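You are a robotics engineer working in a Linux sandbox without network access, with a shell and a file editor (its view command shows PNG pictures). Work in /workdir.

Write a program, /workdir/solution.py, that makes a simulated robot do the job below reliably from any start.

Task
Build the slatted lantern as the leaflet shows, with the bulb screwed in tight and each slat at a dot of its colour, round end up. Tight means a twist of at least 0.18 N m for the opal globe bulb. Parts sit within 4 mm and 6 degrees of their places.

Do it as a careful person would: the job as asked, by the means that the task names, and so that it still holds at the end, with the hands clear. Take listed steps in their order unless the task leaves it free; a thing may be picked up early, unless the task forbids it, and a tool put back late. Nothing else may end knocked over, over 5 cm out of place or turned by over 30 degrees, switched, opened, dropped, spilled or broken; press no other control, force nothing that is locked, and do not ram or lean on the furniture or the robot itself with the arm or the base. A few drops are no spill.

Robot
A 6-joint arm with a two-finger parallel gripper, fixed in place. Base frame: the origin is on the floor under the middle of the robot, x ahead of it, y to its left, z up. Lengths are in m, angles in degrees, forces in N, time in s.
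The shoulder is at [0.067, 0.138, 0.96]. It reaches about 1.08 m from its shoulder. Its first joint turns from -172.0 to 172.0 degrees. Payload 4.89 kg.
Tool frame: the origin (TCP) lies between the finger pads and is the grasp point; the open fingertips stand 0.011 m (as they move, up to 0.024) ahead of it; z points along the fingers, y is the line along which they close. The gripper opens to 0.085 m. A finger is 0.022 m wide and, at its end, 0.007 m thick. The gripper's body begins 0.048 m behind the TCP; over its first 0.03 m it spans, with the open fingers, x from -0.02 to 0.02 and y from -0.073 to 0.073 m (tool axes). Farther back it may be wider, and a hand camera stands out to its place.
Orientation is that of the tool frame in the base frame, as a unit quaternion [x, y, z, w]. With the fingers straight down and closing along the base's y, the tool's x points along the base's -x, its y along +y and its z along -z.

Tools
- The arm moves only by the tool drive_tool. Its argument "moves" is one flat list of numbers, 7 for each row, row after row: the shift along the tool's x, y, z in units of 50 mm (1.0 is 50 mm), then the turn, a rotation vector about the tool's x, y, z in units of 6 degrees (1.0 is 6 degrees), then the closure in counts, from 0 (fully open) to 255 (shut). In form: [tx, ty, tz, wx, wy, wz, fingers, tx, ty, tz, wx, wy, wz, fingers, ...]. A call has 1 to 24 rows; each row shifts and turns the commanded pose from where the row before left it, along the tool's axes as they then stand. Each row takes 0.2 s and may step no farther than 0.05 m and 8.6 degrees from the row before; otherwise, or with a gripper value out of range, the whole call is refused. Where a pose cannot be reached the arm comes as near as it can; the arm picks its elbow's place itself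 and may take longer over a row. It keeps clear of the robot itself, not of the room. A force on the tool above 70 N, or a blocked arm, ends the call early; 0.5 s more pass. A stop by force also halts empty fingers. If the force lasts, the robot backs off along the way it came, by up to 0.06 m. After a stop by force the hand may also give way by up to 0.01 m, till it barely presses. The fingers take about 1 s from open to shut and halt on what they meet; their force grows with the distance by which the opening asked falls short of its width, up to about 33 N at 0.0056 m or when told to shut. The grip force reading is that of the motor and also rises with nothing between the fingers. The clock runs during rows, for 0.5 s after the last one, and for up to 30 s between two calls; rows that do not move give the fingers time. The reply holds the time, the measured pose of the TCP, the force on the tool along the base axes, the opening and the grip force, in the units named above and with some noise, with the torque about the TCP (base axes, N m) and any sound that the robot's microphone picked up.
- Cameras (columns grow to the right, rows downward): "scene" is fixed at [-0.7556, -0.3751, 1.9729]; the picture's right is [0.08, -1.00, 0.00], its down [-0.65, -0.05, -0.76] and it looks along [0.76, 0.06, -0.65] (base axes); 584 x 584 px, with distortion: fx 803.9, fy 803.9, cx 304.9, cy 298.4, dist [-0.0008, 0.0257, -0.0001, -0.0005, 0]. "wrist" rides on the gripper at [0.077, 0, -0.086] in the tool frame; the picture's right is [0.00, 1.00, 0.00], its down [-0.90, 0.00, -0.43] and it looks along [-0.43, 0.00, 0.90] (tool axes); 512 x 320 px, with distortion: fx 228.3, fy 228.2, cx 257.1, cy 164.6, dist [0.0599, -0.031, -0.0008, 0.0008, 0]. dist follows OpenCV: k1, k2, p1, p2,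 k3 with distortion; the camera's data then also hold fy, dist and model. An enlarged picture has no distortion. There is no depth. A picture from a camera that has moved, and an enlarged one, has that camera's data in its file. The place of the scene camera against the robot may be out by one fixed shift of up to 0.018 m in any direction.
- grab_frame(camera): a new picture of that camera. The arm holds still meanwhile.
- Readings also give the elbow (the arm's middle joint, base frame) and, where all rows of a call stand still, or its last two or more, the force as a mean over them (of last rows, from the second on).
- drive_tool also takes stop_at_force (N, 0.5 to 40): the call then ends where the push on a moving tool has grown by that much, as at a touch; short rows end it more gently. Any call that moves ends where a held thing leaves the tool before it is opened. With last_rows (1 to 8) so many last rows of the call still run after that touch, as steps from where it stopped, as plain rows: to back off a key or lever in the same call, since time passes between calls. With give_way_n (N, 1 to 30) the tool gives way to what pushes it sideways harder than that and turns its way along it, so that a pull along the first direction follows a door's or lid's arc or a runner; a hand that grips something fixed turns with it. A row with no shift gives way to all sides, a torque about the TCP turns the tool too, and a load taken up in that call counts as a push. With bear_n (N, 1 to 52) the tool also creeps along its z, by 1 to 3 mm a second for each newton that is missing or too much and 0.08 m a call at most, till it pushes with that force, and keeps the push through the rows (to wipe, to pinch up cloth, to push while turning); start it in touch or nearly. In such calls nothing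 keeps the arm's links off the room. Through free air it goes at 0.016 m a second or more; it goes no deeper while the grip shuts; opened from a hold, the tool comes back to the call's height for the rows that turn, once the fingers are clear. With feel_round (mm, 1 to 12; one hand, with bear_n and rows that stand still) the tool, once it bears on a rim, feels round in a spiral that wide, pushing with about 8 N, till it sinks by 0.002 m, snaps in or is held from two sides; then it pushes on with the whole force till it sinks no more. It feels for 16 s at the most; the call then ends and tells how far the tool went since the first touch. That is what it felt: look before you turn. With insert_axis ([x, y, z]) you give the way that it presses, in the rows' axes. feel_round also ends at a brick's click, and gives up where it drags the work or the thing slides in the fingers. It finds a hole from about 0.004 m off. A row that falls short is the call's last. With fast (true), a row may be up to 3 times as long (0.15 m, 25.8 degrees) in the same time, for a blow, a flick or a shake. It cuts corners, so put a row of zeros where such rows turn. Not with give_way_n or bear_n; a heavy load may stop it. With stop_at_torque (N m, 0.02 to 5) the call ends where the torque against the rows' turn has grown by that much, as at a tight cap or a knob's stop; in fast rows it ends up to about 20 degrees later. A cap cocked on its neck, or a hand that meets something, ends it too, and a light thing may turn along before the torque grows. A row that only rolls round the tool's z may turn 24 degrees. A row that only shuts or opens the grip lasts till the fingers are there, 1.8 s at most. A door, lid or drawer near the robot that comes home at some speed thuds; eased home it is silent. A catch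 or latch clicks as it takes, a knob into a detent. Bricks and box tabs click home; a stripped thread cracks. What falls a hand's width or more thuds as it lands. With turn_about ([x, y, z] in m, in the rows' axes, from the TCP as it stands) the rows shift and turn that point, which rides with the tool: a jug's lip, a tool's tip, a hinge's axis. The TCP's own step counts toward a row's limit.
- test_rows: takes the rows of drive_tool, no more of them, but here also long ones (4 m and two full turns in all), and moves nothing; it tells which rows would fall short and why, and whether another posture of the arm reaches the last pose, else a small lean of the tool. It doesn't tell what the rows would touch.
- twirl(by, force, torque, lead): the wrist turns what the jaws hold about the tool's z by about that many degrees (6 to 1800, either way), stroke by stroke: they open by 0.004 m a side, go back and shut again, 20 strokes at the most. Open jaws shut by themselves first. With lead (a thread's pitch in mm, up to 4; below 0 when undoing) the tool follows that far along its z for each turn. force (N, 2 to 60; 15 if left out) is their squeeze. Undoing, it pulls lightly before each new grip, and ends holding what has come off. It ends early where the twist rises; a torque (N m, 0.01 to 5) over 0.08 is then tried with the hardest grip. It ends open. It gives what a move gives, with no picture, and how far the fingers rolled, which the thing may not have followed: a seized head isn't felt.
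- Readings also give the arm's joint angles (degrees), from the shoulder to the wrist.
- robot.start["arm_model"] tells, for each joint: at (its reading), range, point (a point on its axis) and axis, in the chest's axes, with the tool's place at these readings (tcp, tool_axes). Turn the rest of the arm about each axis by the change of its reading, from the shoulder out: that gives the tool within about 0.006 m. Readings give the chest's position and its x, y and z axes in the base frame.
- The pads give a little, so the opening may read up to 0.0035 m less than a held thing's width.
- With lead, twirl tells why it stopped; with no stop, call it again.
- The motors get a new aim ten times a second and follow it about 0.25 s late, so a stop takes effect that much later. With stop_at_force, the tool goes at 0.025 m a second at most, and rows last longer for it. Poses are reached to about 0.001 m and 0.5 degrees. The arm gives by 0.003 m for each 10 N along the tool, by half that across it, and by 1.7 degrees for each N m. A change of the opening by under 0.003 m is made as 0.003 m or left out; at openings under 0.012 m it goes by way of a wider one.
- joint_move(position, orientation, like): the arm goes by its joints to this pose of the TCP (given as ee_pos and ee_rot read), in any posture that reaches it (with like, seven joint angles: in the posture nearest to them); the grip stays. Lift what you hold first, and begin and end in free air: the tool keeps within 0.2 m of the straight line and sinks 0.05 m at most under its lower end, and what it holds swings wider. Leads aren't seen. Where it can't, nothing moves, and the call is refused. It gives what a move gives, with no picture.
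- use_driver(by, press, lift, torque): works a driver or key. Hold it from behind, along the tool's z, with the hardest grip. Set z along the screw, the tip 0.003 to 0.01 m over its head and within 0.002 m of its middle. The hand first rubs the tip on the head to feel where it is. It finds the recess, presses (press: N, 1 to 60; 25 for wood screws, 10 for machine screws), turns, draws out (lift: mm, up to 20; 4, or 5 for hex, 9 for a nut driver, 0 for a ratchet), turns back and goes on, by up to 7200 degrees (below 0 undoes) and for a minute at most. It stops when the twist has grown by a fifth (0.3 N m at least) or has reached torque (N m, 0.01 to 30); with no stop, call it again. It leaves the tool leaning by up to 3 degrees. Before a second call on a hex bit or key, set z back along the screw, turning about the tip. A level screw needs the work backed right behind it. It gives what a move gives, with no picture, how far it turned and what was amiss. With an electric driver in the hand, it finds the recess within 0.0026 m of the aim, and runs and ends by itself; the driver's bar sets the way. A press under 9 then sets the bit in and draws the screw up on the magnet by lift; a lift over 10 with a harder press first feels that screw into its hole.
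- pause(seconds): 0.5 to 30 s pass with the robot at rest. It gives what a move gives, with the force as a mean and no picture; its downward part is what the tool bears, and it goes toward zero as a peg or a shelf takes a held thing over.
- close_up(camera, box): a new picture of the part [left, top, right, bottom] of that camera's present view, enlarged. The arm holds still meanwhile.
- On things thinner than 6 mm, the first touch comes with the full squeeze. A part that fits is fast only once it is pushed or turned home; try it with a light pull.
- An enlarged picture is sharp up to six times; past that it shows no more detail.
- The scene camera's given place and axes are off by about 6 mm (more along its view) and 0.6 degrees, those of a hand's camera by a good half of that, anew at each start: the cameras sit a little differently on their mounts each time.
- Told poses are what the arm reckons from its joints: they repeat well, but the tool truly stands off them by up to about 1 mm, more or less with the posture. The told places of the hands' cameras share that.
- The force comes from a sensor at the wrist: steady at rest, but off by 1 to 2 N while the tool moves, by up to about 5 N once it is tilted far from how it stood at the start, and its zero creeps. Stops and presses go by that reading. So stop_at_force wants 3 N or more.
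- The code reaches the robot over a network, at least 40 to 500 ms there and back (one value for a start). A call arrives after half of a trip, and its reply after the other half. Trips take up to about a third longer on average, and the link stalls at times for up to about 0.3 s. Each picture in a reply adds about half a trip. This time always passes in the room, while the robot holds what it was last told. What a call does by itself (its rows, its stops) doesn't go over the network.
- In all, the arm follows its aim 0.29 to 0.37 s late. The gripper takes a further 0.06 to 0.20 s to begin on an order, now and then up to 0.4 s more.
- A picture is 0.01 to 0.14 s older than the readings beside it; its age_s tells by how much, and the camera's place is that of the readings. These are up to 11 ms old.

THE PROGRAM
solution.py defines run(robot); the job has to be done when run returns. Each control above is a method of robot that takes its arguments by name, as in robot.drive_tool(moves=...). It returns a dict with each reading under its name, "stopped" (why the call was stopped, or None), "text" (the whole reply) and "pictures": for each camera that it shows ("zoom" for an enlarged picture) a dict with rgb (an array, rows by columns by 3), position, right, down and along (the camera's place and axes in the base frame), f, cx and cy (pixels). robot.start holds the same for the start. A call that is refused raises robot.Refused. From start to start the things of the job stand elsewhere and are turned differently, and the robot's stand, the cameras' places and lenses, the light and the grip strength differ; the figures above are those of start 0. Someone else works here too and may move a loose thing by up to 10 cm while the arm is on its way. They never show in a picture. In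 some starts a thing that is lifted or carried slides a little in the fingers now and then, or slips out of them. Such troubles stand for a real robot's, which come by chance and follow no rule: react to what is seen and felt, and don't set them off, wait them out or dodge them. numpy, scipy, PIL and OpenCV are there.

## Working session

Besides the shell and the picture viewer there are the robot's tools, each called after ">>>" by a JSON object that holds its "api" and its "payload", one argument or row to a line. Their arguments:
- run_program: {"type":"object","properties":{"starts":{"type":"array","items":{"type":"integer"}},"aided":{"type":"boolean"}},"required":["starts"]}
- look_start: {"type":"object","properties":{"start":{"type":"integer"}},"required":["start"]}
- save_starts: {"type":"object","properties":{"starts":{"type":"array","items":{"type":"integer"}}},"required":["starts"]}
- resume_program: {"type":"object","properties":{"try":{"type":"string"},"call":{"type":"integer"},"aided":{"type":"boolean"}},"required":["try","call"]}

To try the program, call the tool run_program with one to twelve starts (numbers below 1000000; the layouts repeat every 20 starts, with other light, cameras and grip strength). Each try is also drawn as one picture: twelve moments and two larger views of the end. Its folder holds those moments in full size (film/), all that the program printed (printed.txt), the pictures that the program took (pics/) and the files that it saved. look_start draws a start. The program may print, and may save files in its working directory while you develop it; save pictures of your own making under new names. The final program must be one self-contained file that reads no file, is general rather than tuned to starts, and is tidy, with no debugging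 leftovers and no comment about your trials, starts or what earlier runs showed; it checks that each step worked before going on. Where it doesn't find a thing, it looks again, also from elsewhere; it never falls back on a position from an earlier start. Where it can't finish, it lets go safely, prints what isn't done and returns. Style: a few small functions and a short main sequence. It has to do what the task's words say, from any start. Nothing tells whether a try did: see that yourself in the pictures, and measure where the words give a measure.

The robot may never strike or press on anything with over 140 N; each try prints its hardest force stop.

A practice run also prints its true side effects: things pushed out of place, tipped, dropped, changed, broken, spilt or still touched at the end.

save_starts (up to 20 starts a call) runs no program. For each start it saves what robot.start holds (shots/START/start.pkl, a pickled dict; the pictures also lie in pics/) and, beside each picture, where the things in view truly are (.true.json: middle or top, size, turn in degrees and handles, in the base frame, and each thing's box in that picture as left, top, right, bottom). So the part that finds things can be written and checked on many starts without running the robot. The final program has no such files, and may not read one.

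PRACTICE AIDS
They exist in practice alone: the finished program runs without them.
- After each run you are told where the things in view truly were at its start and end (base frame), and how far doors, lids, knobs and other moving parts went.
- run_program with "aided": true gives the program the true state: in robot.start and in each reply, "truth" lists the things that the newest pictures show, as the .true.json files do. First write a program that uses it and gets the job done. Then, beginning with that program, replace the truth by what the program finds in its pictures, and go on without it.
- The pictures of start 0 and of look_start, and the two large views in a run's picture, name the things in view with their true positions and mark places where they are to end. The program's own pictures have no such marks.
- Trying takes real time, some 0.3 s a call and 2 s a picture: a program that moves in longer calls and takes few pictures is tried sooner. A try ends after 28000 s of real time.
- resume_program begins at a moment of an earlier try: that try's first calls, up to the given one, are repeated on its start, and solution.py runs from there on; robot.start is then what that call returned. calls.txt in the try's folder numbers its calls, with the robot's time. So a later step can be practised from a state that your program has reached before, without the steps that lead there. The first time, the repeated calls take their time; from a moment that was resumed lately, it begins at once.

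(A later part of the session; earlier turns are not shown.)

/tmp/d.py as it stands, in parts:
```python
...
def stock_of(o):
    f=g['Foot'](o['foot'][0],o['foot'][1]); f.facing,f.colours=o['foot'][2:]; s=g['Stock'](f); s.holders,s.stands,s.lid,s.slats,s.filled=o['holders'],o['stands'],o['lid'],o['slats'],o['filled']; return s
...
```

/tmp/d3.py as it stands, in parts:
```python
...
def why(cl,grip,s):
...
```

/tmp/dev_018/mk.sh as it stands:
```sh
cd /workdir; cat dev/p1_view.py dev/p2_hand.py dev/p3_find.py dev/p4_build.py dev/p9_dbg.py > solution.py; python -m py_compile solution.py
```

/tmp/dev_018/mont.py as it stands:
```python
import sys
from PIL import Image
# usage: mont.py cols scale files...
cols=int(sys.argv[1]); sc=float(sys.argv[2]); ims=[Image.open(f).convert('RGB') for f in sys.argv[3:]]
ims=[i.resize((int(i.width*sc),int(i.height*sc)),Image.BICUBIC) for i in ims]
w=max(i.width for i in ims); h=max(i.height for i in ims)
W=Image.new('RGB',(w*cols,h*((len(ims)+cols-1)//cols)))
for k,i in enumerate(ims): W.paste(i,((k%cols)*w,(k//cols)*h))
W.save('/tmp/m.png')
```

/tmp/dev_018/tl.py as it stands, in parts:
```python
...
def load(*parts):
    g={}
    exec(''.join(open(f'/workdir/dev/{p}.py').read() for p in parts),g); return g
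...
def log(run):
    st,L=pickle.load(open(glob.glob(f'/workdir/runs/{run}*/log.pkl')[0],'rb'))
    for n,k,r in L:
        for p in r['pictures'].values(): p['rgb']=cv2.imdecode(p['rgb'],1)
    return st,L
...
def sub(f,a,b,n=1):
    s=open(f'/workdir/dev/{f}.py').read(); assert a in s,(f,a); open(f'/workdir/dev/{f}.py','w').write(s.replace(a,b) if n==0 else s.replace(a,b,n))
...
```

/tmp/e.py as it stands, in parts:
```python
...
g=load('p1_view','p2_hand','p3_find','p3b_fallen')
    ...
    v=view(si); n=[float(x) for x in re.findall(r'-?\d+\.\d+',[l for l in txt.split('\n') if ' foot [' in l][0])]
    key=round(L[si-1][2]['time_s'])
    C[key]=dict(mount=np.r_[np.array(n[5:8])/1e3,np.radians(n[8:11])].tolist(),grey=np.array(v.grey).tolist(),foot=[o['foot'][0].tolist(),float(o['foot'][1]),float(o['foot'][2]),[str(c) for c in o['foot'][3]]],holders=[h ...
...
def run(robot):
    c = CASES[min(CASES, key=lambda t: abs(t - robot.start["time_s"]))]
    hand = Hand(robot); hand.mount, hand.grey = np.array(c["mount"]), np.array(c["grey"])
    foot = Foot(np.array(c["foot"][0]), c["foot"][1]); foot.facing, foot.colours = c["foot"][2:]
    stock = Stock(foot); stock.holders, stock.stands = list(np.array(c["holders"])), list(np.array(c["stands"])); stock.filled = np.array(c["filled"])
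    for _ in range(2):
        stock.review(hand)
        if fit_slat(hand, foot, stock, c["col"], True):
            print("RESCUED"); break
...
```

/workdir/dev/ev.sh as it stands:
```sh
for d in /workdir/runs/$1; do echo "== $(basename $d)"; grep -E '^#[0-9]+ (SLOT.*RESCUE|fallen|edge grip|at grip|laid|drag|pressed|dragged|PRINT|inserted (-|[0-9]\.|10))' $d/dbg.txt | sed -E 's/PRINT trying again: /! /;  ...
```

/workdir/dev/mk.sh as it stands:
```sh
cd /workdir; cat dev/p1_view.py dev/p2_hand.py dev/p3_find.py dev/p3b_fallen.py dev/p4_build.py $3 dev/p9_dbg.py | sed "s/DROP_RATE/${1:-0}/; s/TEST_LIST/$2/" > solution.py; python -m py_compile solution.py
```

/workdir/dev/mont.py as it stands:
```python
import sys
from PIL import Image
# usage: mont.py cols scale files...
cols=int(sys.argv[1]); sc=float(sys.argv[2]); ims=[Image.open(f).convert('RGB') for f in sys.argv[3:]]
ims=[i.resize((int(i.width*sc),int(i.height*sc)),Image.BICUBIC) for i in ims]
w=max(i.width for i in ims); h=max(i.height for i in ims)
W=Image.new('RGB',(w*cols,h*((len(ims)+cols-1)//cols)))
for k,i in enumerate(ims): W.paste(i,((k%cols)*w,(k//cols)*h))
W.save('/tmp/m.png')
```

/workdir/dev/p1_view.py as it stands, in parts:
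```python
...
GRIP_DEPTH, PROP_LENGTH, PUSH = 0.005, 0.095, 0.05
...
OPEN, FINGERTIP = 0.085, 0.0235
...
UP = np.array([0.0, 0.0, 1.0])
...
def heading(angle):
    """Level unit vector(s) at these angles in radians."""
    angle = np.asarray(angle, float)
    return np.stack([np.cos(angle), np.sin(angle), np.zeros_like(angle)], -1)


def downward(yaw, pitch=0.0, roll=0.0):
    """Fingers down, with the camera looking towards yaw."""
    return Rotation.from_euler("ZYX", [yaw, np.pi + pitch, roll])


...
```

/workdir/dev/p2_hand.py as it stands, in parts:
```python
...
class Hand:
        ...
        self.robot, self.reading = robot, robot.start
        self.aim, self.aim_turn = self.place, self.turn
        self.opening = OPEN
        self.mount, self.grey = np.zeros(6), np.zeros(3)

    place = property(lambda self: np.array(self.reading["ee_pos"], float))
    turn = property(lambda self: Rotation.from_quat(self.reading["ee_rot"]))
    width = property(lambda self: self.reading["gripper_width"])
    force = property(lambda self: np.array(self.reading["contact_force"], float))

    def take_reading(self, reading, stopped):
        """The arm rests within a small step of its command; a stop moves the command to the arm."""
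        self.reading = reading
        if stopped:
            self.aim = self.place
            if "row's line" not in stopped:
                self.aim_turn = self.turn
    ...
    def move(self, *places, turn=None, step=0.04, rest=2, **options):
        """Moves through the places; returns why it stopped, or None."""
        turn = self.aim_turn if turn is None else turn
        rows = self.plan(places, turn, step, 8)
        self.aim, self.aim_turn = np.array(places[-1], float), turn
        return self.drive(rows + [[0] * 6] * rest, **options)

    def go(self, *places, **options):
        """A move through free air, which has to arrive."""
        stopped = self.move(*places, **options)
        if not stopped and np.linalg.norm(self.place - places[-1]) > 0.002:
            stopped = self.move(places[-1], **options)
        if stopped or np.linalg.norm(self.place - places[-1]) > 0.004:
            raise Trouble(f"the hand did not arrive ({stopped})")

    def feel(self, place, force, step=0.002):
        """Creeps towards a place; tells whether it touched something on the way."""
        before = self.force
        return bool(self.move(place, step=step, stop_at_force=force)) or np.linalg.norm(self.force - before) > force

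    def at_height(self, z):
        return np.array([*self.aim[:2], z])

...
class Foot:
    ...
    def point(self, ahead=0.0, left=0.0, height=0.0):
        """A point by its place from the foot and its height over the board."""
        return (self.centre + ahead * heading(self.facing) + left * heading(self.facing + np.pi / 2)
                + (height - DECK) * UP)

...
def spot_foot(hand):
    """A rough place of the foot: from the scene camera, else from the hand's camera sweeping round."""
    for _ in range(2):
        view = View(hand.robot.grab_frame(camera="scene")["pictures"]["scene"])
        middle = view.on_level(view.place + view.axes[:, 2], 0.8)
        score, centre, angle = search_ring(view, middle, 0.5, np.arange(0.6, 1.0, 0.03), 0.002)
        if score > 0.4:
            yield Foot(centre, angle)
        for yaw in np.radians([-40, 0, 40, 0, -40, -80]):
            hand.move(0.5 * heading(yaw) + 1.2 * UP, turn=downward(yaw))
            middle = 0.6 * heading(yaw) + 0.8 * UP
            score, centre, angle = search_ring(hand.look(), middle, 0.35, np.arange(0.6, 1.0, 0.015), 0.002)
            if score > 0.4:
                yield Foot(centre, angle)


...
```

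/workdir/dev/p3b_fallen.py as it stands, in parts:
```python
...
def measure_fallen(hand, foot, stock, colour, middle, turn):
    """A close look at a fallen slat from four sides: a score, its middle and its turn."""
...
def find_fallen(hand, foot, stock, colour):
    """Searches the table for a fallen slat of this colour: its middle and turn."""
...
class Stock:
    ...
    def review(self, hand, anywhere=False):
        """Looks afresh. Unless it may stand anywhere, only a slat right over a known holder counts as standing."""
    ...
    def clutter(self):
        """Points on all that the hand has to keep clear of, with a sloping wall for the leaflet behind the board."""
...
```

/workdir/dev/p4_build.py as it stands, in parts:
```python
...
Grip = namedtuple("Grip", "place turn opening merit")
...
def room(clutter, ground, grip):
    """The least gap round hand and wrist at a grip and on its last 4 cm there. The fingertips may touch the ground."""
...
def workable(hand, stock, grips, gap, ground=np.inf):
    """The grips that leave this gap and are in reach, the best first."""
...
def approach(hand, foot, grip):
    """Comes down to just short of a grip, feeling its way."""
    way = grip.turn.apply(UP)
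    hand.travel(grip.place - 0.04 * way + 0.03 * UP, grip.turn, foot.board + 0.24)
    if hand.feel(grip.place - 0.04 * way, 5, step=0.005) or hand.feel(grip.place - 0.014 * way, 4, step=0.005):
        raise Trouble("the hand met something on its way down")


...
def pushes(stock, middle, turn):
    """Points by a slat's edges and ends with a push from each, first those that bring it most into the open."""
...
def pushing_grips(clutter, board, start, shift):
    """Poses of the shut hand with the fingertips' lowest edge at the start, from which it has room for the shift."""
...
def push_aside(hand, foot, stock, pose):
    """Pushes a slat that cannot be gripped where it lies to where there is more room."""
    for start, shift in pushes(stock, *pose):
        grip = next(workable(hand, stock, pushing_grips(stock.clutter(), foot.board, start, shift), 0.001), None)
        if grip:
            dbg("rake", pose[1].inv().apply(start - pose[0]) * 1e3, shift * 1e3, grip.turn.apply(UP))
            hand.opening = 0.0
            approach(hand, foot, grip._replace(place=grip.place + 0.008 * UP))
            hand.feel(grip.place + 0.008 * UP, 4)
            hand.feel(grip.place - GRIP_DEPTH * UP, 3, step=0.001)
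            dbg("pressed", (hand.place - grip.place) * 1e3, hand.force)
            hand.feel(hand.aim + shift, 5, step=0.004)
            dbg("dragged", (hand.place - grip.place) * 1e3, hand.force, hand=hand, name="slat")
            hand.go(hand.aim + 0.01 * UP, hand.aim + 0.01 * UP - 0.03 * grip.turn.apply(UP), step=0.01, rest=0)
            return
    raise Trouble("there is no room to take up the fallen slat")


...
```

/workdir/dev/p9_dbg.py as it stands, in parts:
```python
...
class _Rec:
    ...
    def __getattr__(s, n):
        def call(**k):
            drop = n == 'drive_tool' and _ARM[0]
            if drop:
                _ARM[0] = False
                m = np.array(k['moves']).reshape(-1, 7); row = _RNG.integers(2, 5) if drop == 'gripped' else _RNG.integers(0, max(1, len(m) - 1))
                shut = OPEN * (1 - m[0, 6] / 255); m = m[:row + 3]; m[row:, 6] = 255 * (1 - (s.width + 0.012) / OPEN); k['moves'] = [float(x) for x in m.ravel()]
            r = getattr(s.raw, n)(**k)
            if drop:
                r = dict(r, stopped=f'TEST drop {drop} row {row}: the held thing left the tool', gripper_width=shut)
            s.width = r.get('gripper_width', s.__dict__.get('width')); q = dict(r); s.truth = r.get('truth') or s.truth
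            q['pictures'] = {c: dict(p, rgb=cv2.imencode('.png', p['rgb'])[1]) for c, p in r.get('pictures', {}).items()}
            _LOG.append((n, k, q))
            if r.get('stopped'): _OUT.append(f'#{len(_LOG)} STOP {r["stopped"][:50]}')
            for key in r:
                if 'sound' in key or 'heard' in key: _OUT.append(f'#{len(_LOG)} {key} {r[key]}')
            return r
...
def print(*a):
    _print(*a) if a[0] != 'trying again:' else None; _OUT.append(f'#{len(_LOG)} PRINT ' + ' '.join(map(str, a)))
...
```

```bash
cd /workdir/dev; sed -i '/^sub(/,/^g=load/{/^g=load/!d}' /tmp/e.py; python - <<'EOF'
s=open('/tmp/e.py').read()
s=s.replace("key=round(L[si-1][2]['time_s'])","key=round(L[si-2][2]['time_s'])")
s=s.replace('''    c = CASES''','''    robot.start.update({k: v for k, v in robot.pause(seconds=0.5).items() if k != "pictures"})
    c = CASES''')
open('/tmp/e.py','w').write(s)
EOF
/tmp/py /tmp/e.py; cd ..; sh dev/mk.sh 0 "" dev/x_resume.py
cat > /tmp/d4.py <<'EOF'
import sys; sys.path.insert(0,'/tmp')
exec(open('/tmp/d3.py').read().split('O=[')[0])
o=[o for o in pickle.load(open('/tmp/falls.pkl','rb')) if o['i']==246][0]
s=stock_of(o); pose=o['mid'],g['lying'](o['way']); cl=s.clutter()
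r=g['room']
for st,sh in g['pushes'](s,*pose):
    g['room']=lambda *a:1
    G=list(g['pushing_grips'](cl,s.foot.board,st,sh)); tip=st-s.foot.point()
    print('u %d v %d z %d'%(tip@U*1e3+25,tip@V*1e3,tip[2]*1e3),[w[1] for w in sorted([why(cl,x,s) for x in G if g['handy'](x)],reverse=True)[:2]])
EOF
/tmp/py /tmp/d4.py
```

```text
026_start2 260 grab_frame 405
029_start17 388 grab_frame 755
029_start18 1487 grab_frame 2916
029_start5 558 grab_frame 1086
029_start7 226 grab_frame 440
029_start7 445 grab_frame 841
u -18 v 24 z 10 ['-11 body z9 at u-20 v25 h28', '-11 body z9 at u-20 v25 h28']
u -25 v 10 z 11 ['-10 body z11 at u-20 v8 h28', '-10 body z10 at u-22 v10 h28']
u -32 v -2 z 12 ['-9 body z13 at u-31 v-2 h28', '-10 body z13 at u-31 v-2 h28']
u -40 v -15 z 13 ['-2 body z19 at u-29 v-12 h28', '-3 body z20 at u-29 v-16 h28']
u 2 v 63 z 8 ['-2 body z12 at u2 v52 h28', '-2 body z21 at u3 v65 h11']
u 13 v 115 z 5 ['-16 body z-95 at u30 v129 h134', '-22 body z-78 at u14 v42 h132']
u 9 v 76 z 7 ['-3 body z-103 at u-49 v171 h89', '-3 body z-99 at u-49 v171 h89']
```

```bash
cd /workdir/dev; cat > /tmp/e2.py <<'EOF'
from tl import *
sub('p4_build','''    for start, shift in pushes(stock, *pose):
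        grip = next(workable(hand, stock, pushing_grips(stock.clutter(), foot.board, start, shift), 0.001), None)''','''    for gap, (start, shift) in product((0.001, -0.003), pushes(stock, *pose)):
        grip = next(workable(hand, stock, pushing_grips(stock.clutter(), foot.board, start, shift), gap), None)''')
EOF
/tmp/py /tmp/e2.py; cd ..; sh dev/mk.sh 0 "" dev/x_resume.py; sed -i 's/drag|pressed/rake|pressed/' dev/ev.sh
```

```text
(no output)
```

>>> {"api": "resume_program", "payload": {
  "try": "029_start7",
  "call": 226,
  "aided": true
}}

```text
start 7: the program ran to its end; ended at 956 s after 284 calls; force stops 0; side effects: none; picture: runs/030_start7/film.png
truly, at the start (base frame, m): diffuser tube middle [0.272, -0.455, 0.809], turned -135.0 degrees; red slat middle [0.687, -0.188, 0.834], turned -45.0 degrees; plain slat middle [0.387, -0.375, 0.834], turned -45.0 degrees; blue slat middle [0.657, -0.218, 0.834], turned -45.0 degrees; red slat middle [0.417, -0.345, 0.834], turned -45.0 degrees; plain slat middle [0.357, -0.405, 0.834], turned -45.0 degrees; blue slat middle [0.717, -0.159, 0.834], turned -45.0 degrees; red slat middle [0.601, -0.162, 0.834], turned -45.0 degrees; plain slat middle [0.414, -0.461, 0.834], turned -45.0 degrees; blue slat middle [0.473, -0.402, 0.834], turned -45.0 degrees; red slat middle [0.444, -0.432, 0.834], turned -45.0 degrees; plain slat middle [0.63, -0.132, 0.834], turned -45.0 degrees; blue slat middle [0.66, -0.102, 0.834], turned -45.0 degrees; lantern lid middle [0.379, -0.553, 0.782], turned -135.0 degrees; opal globe bulb middle [0.748, -0.063, 0.791], turned -135.0 degrees; lantern foot middle [0.554, -0.3, 0.791], turned -135.0 degrees
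truly, at the end (base frame, m): diffuser tube middle [0.555, -0.301, 0.835], turned -151.0 degrees; red slat middle [0.583, -0.269, 0.84], turned -44.0 degrees; plain slat middle [0.387, -0.376, 0.834], turned -45.0 degrees; blue slat middle [0.657, -0.219, 0.834], turned -45.0 degrees; red slat middle [0.525, -0.33, 0.84], turned -43.0 degrees; plain slat middle [0.357, -0.405, 0.834], turned -45.0 degrees; blue slat middle [0.716, -0.159, 0.834], turned -45.0 degrees; red slat middle [0.551, -0.233, 0.767], turned -74.0 degrees; plain slat middle [0.414, -0.462, 0.834], turned -45.0 degrees; blue slat middle [0.473, -0.402, 0.834], turned -45.0 degrees; red slat middle [0.443, -0.432, 0.834], turned -45.0 degrees; plain slat middle [0.63, -0.132, 0.834], turned -45.0 degrees; blue slat middle [0.66, -0.103, 0.834], turned -45.0 degrees; lantern lid middle [0.379, -0.553, 0.782], turned -135.0 degrees; opal globe bulb middle [0.555, -0.299, 0.835], turned 52.0 degrees; lantern foot middle [0.554, -0.3, 0.791], turned -133.0 degrees
RESCUED
```

>>> {"api": "resume_program", "payload": {
  "try": "029_start17",
  "call": 388,
  "aided": true
}}

```text
start 17: the program ran to its end; ended at 1512 s after 394 calls; force stops 0; side effects: none; picture: runs/031_start17/film.png
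truly, at the start (base frame, m): diffuser tube middle [0.272, -0.385, 0.809], turned -135.0 degrees; red slat middle [0.687, -0.118, 0.834], turned -45.0 degrees; plain slat middle [0.387, -0.304, 0.834], turned -45.0 degrees; blue slat middle [0.657, -0.147, 0.834], turned -45.0 degrees; red slat middle [0.417, -0.275, 0.834], turned -45.0 degrees; plain slat middle [0.357, -0.334, 0.834], turned -45.0 degrees; blue slat middle [0.717, -0.088, 0.834], turned -45.0 degrees; red slat middle [0.601, -0.091, 0.834], turned -45.0 degrees; plain slat middle [0.414, -0.391, 0.834], turned -45.0 degrees; blue slat middle [0.473, -0.331, 0.834], turned -45.0 degrees; red slat middle [0.444, -0.361, 0.834], turned -45.0 degrees; plain slat middle [0.63, -0.061, 0.834], turned -45.0 degrees; blue slat middle [0.66, -0.032, 0.834], turned -45.0 degrees; lantern lid middle [0.379, -0.482, 0.782], turned -135.0 degrees; opal globe bulb middle [0.748, 0.007, 0.791], turned -135.0 degrees
truly, at the end (base frame, m): diffuser tube middle [0.553, -0.229, 0.835], turned -135.0 degrees; red slat middle [0.584, -0.258, 0.84], turned -134.0 degrees; plain slat middle [0.513, -0.219, 0.84], turned -104.0 degrees; blue slat middle [0.657, -0.148, 0.834], turned -45.0 degrees; red slat middle [0.524, -0.2, 0.84], turned -133.0 degrees; plain slat middle [0.357, -0.335, 0.834], turned -45.0 degrees; blue slat middle [0.716, -0.088, 0.834], turned -45.0 degrees; red slat middle [0.583, -0.199, 0.84], turned -44.0 degrees; plain slat middle [0.544, -0.27, 0.84], turned 166.0 degrees; blue slat middle [0.473, -0.332, 0.834], turned -45.0 degrees; red slat middle [0.525, -0.26, 0.84], turned -44.0 degrees; plain slat middle [0.564, -0.188, 0.84], turned -14.0 degrees; blue slat middle [0.66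, -0.032, 0.834], turned -45.0 degrees; lantern lid middle [0.379, -0.482, 0.782], turned -135.0 degrees; opal globe bulb middle [0.554, -0.229, 0.835], turned 53.0 degrees; lantern foot middle [0.554, -0.229, 0.791], turned -134.0 degrees
RESCUED
```

```bash
cd /workdir; sh dev/ev.sh '03[01]*' 130; tail -8 runs/030_start7/dbg.txt | cut -c1-200; tail -3 runs/030_start7/calls.txt; cat runs/030_start7/printed.txt | tail -3
```

```text
== 030_start7
#13 SLOT 4 red RESCUE
#33 fallen red 0.5 [551.4 -234.2 768.6] tilt 86.4 way -163.6 true [([0.551, -0.233, 0.767], 87)]
#40 rake [15.0 -0.0 60.0] [-14.0 47.9 0.0] [0.2 -0.6 -0.7]
#46 pressed [-0.2 0.2 7.7] [-1.1 0.3 -1.1]
#47 dragged [-14.1 47.6 7.4] [-0.1 -0.1 -0.6]
#82 fallen red 0.6 [551.4 -234.2 768.6] tilt 86.4 way -163.5 true [([0.551, -0.233, 0.767], 87)]
#89 rake [15.0 -0.0 60.0] [-14.1 47.9 0.0] [0.2 -0.6 -0.7]
#95 pressed [0.3 -0.0 9.1] [-1.3 0.4 -0.3]
#96 dragged [-13.8 47.5 8.6] [-0.2 -0.6 -0.7]
#131 fallen red 0.5 [551.4 -234.2 768.6] tilt 86.4 way -163.6 true [([0.551, -0.233, 0.767], 87)]
#138 rake [15.0 -0.0 60.0] [-14.1 47.9 0.0] [0.2 -0.6 -0.7]
#144 pressed [-0.1 -0.2 8.3] [-0.4 0.9 1.2]
#145 dragged [-14.1 46.3 8.9] [0.1 -0.3 -0.8]
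#180 fallen red 0.5 [551.4 -234.1 768.4] tilt 86.6 way -163.5 true [([0.551, -0.233, 0.767], 87)]
#187 rake [15.0 -0.0 60.0] [-14.1 47.9 0.0] [0.2 -0.6 -0.7]
#193 pressed [0.1 -0.3 9.0] [-0.9 0.2 0.5]
#194 dragged [-13.4 46.5 8.5] [-0.7 0.0 -1.1]
#229 fallen red 0.5 [551.2 -234.3 768.6] tilt 86.5 way -163.6 true [([0.551, -0.233, 0.767], 87)]
#236 rake [15.0 -0.0 60.0] [-14.1 47.9 0.0] [0.2 -0.6 -0.7]
#242 pressed [0.5 -0.2 8.9] [-0.7 0.4 -0.4]
#243 dragged [-13.1 47.0 8.9] [-0.5 0.2 -1.2]
#278 fallen red 0.5 [551.2 -234.3 768.5] tilt 86.5 way -163.6 true [([0.551, -0.233, 0.767], 87)]
#278 ! the fallen red slat could not be taken up
#284 PRINT RESCUED
== 031_start17
#13 SLOT 8 plain RESCUE
#33 fallen plain 0.3 [527.1 -324.4 774.5] tilt 80.2 way 45.3 true [([0.527, -0.324, 0.776], 80)]
#42 rake [15.0 -0.0 0.0] [35.5 -35.1 0.0] [-0.4 0.4 -0.8]
#48 pressed [-0.1 -0.1 -5.1] [-2.1 2.7 1.7]
#49 dragged [35.5 -35.1 -5.6] [-2.1 2.5 0.7]
#84 fallen plain 0.5 [534.7 -330.6 764.7] tilt 87.0 way 38.6 true [([0.534, -0.3, 0.764], 87)]
#93 rake [15.0 -0.0 0.0] [31.2 -39.0 0.0] [-0.3 0.4 -0.8]
#99 pressed [0.1 -0.0 -5.1] [-2.0 3.1 2.9]
#100 dragged [1.3 -1.6 -5.2] [-1.7 2.6 1.6]
#135 fallen plain 0.5 [537.4 -334.3 764.5] tilt 86.9 way 37.0 true [([0.537, -0.333, 0.764], 87)]
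#142 rake [15.0 0.0 0.0] [30.1 -39.8 0.0] [-0.3 0.4 -0.8]
#148 pressed [-0.3 0.3 -5.3] [-2.2 3.5 2.7]
#149 dragged [4.0 -5.3 -5.0] [-1.7 3.0 0.8]
#184 fallen plain 0.0 [430.0 -50.4 730.2] tilt 79.9 way -134.0 true [([0.542, -0.3, 0.7], 90)]
#192 fallen plain 0.3 [542.3 -341.6 761.0] tilt 90.1 way 34.9 true [([0.542, -0.3, 0.7], 90)]
#200 fallen plain 0.4 [542.2 -341.4 760.8] tilt 90.1 way 34.9 true [([0.542, -0.3, 0.7], 90)]
#210 rake [15.0 0.0 -0.0] [28.6 -40.9 0.0] [-0.2 0.3 -0.9]
#216 pressed [-0.4 -0.2 -1.1] [-1.0 2.2 1.6]
#217 dragged [11.7 -17.9 -1.1] [-0.9 2.0 0.9]
#252 fallen plain 0.1 [554.6 -359.1 760.6] tilt 90.2 way 34.7 true [([0.554, -0.358, 0.7], 90)]
#260 fallen plain 0.1 [554.5 -359.1 760.9] tilt 90.3 way 34.6 true [([0.554, -0.358, 0.7], 90)]
#268 fallen plain 0.3 [554.5 -359.1 760.9] tilt 90.3 way 34.7 true [([0.554, -0.358, 0.7], 90)]
#278 edge grip [0.0 20.8 -37.7] tilt 30.3 way -104.9
#284 at grip [0.3 0.6 -4.0] [-3.0 0.5 1.7]
#289 ! (stopped in row 18; the commanded pose is now the measured one)
#307 SLOT 8 plain RESCUE
#327 fallen plain 0.3 [448.1 -390.1 760.8] tilt 89.8 way 134.7 true [([0.448, -0.389, 0.7], 90)]
#338 edge grip [0.0 20.8 -37.7] tilt 20.2 way -119.9
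#344 at grip [0.4 -0.4 -3.7] [-1.6 1.9 3.6]
#353 laid [1.1 0.3 0.0] [-3.9 1.0 -1.4]
#365 fallen plain 0.4 [408.3 -475.6 795.2] tilt 62.4 way -165.5 true [([0.408, -0.474, 0.794], 63)]
#371 at grip [-0.3 -0.4 -1.2] [3.8 1.8 3.7]
#394 PRINT RESCUED
#278 fit 2.00 0.42 0.40
#278 fit 1.50 0.36 0.35
#278 rolls 0.58 0.10
#278 fallen red 0.58 [551.29 -234.37 768.50] tilt 86.59 way -163.63 true [([0.551, -0.233, 0.767], 87)]
#278 PRINT trying again: the fallen red slat could not be taken up
#278 LOST | w 85.3 p [514.70 -219.80 1006.10] TRUE red slat inhand [-51.49 -18.78 177.96] tilt 0 yaw -44.0
#284 standing [0.00 1.00 0.00 0.00 0.74 0.00 0.00 1.00 0.00 0.00 0.00 0.00]
#284 PRINT RESCUED
508 954.0 s drive_tool
509 955.9 s drive_tool
510 956.0 s close_up
RESCUED
```

```bash
cd /workdir/dev; cat > /tmp/a.py <<'EOF'
from tl import *
st,L=log('031_start17')
for i in (99,100,149,217,285,286,287,288,289):
    n,k,r=L[i-1]; print(i,n,len(k.get('moves',[]))//7,r['ee_pos'],r['contact_force'],r['gripper_width'],(r['stopped'] or '')[:90], '|', r['text'][-160:].replace('\n',' ') if i==289 else '')
EOF
/tmp/py /tmp/a.py; grep -E '^#22[0-9] standing|^#2[01][0-9] standing' ../runs/029_start7/dbg.txt; grep -E '^#28[0-9] ' ../runs/031_start17/dbg.txt | cut -c1-200
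```

```text
99 drive_tool 16 [0.5283, -0.3224, 0.7851] [-2.0, 3.1, 2.9] 0.0  | 
100 drive_tool 15 [0.5295, -0.324, 0.785] [-1.7, 2.6, 1.6] 0.0 stopped in row 3: the force on the tool changed by as much as was asked; the commanded pos | 
149 drive_tool 15 [0.5351, -0.3313, 0.7851] [-1.7, 3.0, 0.8] 0.0 stopped in row 4: the force on the tool changed by as much as was asked; the commanded pos | 
217 drive_tool 15 [0.5454, -0.3471, 0.7856] [-0.9, 2.0, 0.9] 0.0 stopped in row 8: the force on the tool changed by as much as was asked; the commanded pos | 
285 drive_tool 1 [0.5263, -0.3801, 0.7857] [-1.9, -0.7, 1.8] 0.018  | 
#214 standing [0.00 1.00 0.00 0.00 0.58 0.00 0.00 1.00 0.00 0.00 0.00 0.00]
#283 STOP stopped in row 14: the force on the tool changed b
#284 at grip [0.37 0.66 -4.00] [-3.00 0.50 1.70]
#285 taken | w 18.0 p [526.30 -380.10 785.70] TRUE plain slat inhand [43.72 -0.99 4.17] tilt 90 yaw -54.0
#289 STOP stopped in row 18: the held thing left the tool; t
#289 heard thud
#289 PRINT trying again: the hand did not arrive (stopped in row 18: the held thing left the tool; the commanded pose is now the measured one)
#289 LOST | w 15.3 p [470.30 -423.40 997.10] TRUE blue slat inhand [70.90 81.86 152.43] tilt 0 yaw -45.0Traceback (most recent call last):
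  File "/tmp/a.py", line 4, in <module>
    n,k,r=L[i-1]; print(i,n,len(k.get('moves',[]))//7,r['ee_pos'],r['contact_force'],r['gripper_width'],(r['stopped'] or '')[:90], '|', r['text'][-160:].replace('\n',' ') if i==289 else '')
                                                      ~^^^^^^^^^^
KeyError: 'ee_pos'
```

```bash
cd /workdir/dev; cat > /tmp/a.py <<'EOF'
from tl import *
from scipy.spatial.transform import Rotation as R
for run,I in (('031_start17',(49,100,149,217)),('030_start7',(47,))):
  st,L=log(run)
  for i in I:
    n,k,r=L[i-1]; m=np.array(k['moves']).reshape(-1,7); print(i,m[0,:3],r['text'][:330].replace('\n',' | '))
EOF
/tmp/py /tmp/a.py
```

```text
49 [-0.06 -0.   -0.04] time_s: 852.5 | ee_pos: [0.5551, -0.3521, 0.7945] | ee_rot: [0.364, 0.881, 0.115, -0.278] | contact_force: [-2.1, 2.5, 0.7] | mean force: [-2.33, 2.32, 0.9] | moment: [-0.3, -0.29, 0.0] | gripper_width: 0.0 | grip_force: 33.9 | joint angles: [-47.5, 47.4, 0.0, 73.0, 85.3, 91.6, -2.2] | elbow: [0.2759, -0.2261, 1.248] | joints allow a turn about the
100 [-0.06  0.   -0.04] time_s: 949.2 | ee_pos: [0.5295, -0.324, 0.785] | ee_rot: [0.415, 0.858, 0.132, -0.272] | contact_force: [-1.7, 2.6, 1.6] | moment: [-0.28, -0.21, 0.0] | gripper_width: 0.0 | grip_force: 32.9 | joint angles: [-48.9, 43.4, 0.0, 82.3, 90.5, 88.4, 2.2] | elbow: [0.2568, -0.2152, 1.2692] | joints allow a turn about the tool's z of: [170.0, -170.0] | ch
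149 [-0.06  0.   -0.04] time_s: 1046.8 | ee_pos: [0.5351, -0.3313, 0.7851] | ee_rot: [0.426, 0.853, 0.134, -0.269] | contact_force: [-1.7, 3.0, 0.8] | moment: [-0.36, -0.26, 0.01] | gripper_width: 0.0 | grip_force: 34.2 | joint angles: [-49.2, 44.2, 0.0, 80.7, 89.9, 87.9, 3.1] | elbow: [0.2589, -0.2199, 1.2651] | joints allow a turn about the tool's z of: [170.0, -170.0
217 [-0.07  0.   -0.03] time_s: 1177.2 | ee_pos: [0.5454, -0.3471, 0.7856] | ee_rot: [0.452, 0.865, 0.1, -0.192] | contact_force: [-0.9, 2.0, 0.9] | moment: [-0.28, -0.18, 0.01] | gripper_width: 0.0 | grip_force: 31.9 | joint angles: [-49.5, 40.7, 0.0, 86.2, 102.0, 87.6, 5.1] | elbow: [0.2451, -0.2059, 1.282] | joints allow a turn about the tool's z of: [170.0, -180.0] | 
47 [ 0.    0.05 -0.05] time_s: 524.1 | ee_pos: [0.481, -0.2074, 0.8021] | ee_rot: [-0.131, 0.915, -0.378, 0.056] | contact_force: [-0.1, -0.1, -0.6] | mean force: [-0.25, 0.07, -0.63] | moment: [-0.13, -0.08, -0.03] | gripper_width: 0.0 | grip_force: 25.5 | joint angles: [-27.7, 35.1, 0.0, 141.5, 211.3, 120.3, -53.7] | elbow: [0.279, -0.1069, 1.3079] | joints allow a tur
```

```bash
cd /workdir/dev; python - <<'EOF'
s=open('x_resume.py').read()
s=s[:s.index('    for _ in range(2):')]+'''    def true():
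        r = robot.grab_frame(camera="scene")
        t = [x for x in r["truth"] if x["name"] == "red slat" and x["tilt"] > 2]
        if not t:
            t = [x for x in robot.grab_frame(camera="wrist")["truth"] if x["name"] == "red slat" and x["tilt"] > 2]
        return np.array(t[0]["centre"]) if t else None
    stock.review(hand)
    pose = find_fallen(hand, foot, stock, "red")
    push_aside(hand, foot, stock, pose)
    for slant, lift, limit, out in ((15, 0.001, 8, 1), (35, 0.001, 8, -1), (35, 0.0, 8, 1), (45, 0.001, 8, -1), (25, 0.001, 8, 1), (15, 0, 8, -1)):
        hand.move(hand.at_height(foot.board + 0.23), rest=0); hand.opening = OPEN
        _, *pose = measure_fallen(hand, foot, stock, "red", true(), pose[1]) 
        axis = pose[1].apply(UP); way = np.cross(axis, UP); way /= np.linalg.norm(way)
        if way @ heading(foot.facing) > 0: way = -way
        ends = [pose[0] + s * 0.045 * axis for s in (-1, 1)]
        spot = min(ends, key=lambda e: e @ heading(foot.facing))
        lean = Rotation.from_euler("ZY", [np.arctan2(way[1], way[0]), np.radians(slant)])
        turn = lean * downward(np.pi)
        place = spot - 0.015 * way - lean.apply([0.011, 0, -FINGERTIP])
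        grip = Grip(place, turn, 0, 0); print("room", room(stock.clutter(), foot.board, grip))
        hand.opening = 0.0; before = true()
        approach(hand, foot, grip._replace(place=grip.place + 0.008 * UP))
        hand.feel(grip.place + 0.008 * UP, 4)
        t = hand.feel(grip.place - GRIP_DEPTH * UP, 3, step=0.001)
        z0 = hand.place[2] - grip.place[2]
        hand.move(hand.aim + lift * UP); z1 = hand.place[2] - grip.place[2]
        s = hand.feel(hand.aim + 0.022 * way, limit, step=0.004)
        d = hand.place - grip.place
        hand.go(hand.aim + 0.01 * UP, hand.aim + 0.01 * UP - 0.03 * grip.turn.apply(UP), step=0.01, rest=0)
        print("PUSH", slant, lift, t, round(z0 * 1e3, 1), round(z1 * 1e3, 1), "stop", s, "went", round(d @ way * 1e3, 1), round(d[2] * 1e3, 1), "slat", round((true() - before) @ way * 1e3, 1))
'''
open('x_push.py','w').write(s)
EOF
cd ..; sh dev/mk.sh 0 "" dev/x_push.py
```

```text
(no output)
```

>>> {"api": "resume_program", "payload": {
  "try": "026_start2",
  "call": 260,
  "aided": true
}}

```text
start 2: the program ran to its end; ended at 677 s after 169 calls; force stops 0; side effects: none; picture: runs/032_start2/film.png
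truly, at the start (base frame, m): diffuser tube middle [0.272, -0.455, 0.809], turned -135.0 degrees; red slat middle [0.687, -0.188, 0.834], turned -45.0 degrees; plain slat middle [0.387, -0.375, 0.834], turned -45.0 degrees; blue slat middle [0.657, -0.218, 0.834], turned -45.0 degrees; red slat middle [0.417, -0.345, 0.834], turned -45.0 degrees; plain slat middle [0.357, -0.405, 0.834], turned -45.0 degrees; blue slat middle [0.717, -0.159, 0.834], turned -45.0 degrees; red slat middle [0.601, -0.162, 0.834], turned -45.0 degrees; plain slat middle [0.414, -0.461, 0.834], turned -45.0 degrees; blue slat middle [0.473, -0.402, 0.834], turned -45.0 degrees; red slat middle [0.444, -0.432, 0.834], turned -45.0 degrees; plain slat middle [0.63, -0.132, 0.834], turned -45.0 degrees; blue slat middle [0.66, -0.102, 0.834], turned -45.0 degrees; lantern lid middle [0.379, -0.553, 0.782], turned -135.0 degrees; opal globe bulb middle [0.748, -0.063, 0.791], turned -135.0 degrees; lantern foot middle [0.554, -0.3, 0.791], turned -135.0 degrees
truly, at the end (base frame, m): diffuser tube middle [0.554, -0.299, 0.835], turned -135.0 degrees; red slat middle [0.687, -0.189, 0.834], turned -45.0 degrees; plain slat middle [0.387, -0.375, 0.834], turned -45.0 degrees; blue slat middle [0.657, -0.219, 0.834], turned -45.0 degrees; red slat middle [0.433, -0.196, 0.76], turned -75.0 degrees; plain slat middle [0.357, -0.405, 0.834], turned -45.0 degrees; blue slat middle [0.716, -0.159, 0.834], turned -45.0 degrees; red slat middle [0.583, -0.27, 0.84], turned -44.0 degrees; plain slat middle [0.414, -0.462, 0.834], turned -45.0 degrees; blue slat middle [0.473, -0.402, 0.834], turned -45.0 degrees; red slat middle [0.525, -0.33, 0.84], turned -43.0 degrees; plain slat middle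 [0.63, -0.132, 0.834], turned -45.0 degrees; blue slat middle [0.66, -0.103, 0.834], turned -45.0 degrees; lantern lid middle [0.379, -0.553, 0.782], turned -135.0 degrees; opal globe bulb middle [0.555, -0.299, 0.835], turned 52.0 degrees; grey craft board middle [0.547, -0.293, 0.76], turned -135.0 degrees
room 0.015901462452619804
PUSH 15 0.001 True -1.5 -0.3 stop False went 20.9 -1.1 slat 10.6
room 0.014545336723136178
PUSH 35 0.001 True -1.5 -0.4 stop False went 21.0 -0.7 slat 15.2
room 0.01404859165317773
PUSH 35 0.0 True -1.1 -1.1 stop False went 22.3 -0.7 slat 15.2
room 0.012087998741707538
PUSH 45 0.001 True -1.2 -0.3 stop False went 21.5 -0.2 slat 14.5
room 0.014726168225743238
PUSH 25 0.001 True -0.8 -0.0 stop False went 22.0 -0.5 slat 0.9
room 0.014972116548543243
PUSH 15 0 True -0.8 -0.8 stop False went 20.9 -0.6 slat 2.2
```

```bash
cd /workdir; sh dev/ev.sh '032*' 130
```

```text
== 032_start2
#33 fallen red 0.8 [476.0 -269.7 760.4] tilt 90.1 way 51.6 true [([0.476, -0.271, 0.7], 90)]
#34 rake [-15.0 -0.0 -45.0] [-39.2 31.0 0.0] [0.2 -0.1 -0.9]
#40 pressed [1.2 -0.5 -1.2] [0.2 -0.2 0.2]
#41 dragged [-38.3 29.8 -1.3] [0.3 -0.6 0.1]
#53 fallen red 0.8 [457.6 -248.5 760.5] tilt 90.1 way 31.0 true [([0.457, -0.2, 0.7], 90)]
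#53 PRINT room 0.015901462452619804
#64 PRINT PUSH 15 0.001 True -1.5 -0.3 stop False went 20.9 -1.1 slat 10.6
#74 fallen red 0.8 [453.1 -239.0 760.3] tilt 90.2 way 23.2 true [([0.453, -0.2, 0.7], 90)]
#74 PRINT room 0.014545336723136178
#85 PRINT PUSH 35 0.001 True -1.5 -0.4 stop False went 21.0 -0.7 slat 15.2
#95 fallen red 0.8 [446.9 -224.9 759.9] tilt 90.1 way 21.5 true [([0.447, -0.226, 0.7], 90)]
#95 PRINT room 0.01404859165317773
#106 PRINT PUSH 35 0.0 True -1.1 -1.1 stop False went 22.3 -0.7 slat 15.2
#116 fallen red 0.8 [441.7 -210.3 760.1] tilt 90.1 way 18.0 true [([0.441, -0.212, 0.7], 90)]
#116 PRINT room 0.012087998741707538
#127 PRINT PUSH 45 0.001 True -1.2 -0.3 stop False went 21.5 -0.2 slat 14.5
#137 fallen red 0.8 [434.8 -197.7 760.0] tilt 89.9 way 25.4 true [([0.434, -0.199, 0.7], 90)]
#137 PRINT room 0.014726168225743238
#148 PRINT PUSH 25 0.001 True -0.8 -0.0 stop False went 22.0 -0.5 slat 0.9
#158 fallen red 0.8 [434.1 -196.5 759.8] tilt 89.8 way 20.8 true [([0.434, -0.198, 0.7], 90)]
#158 PRINT room 0.014972116548543243
#169 PRINT PUSH 15 0 True -0.8 -0.8 stop False went 20.9 -0.6 slat 2.2
```

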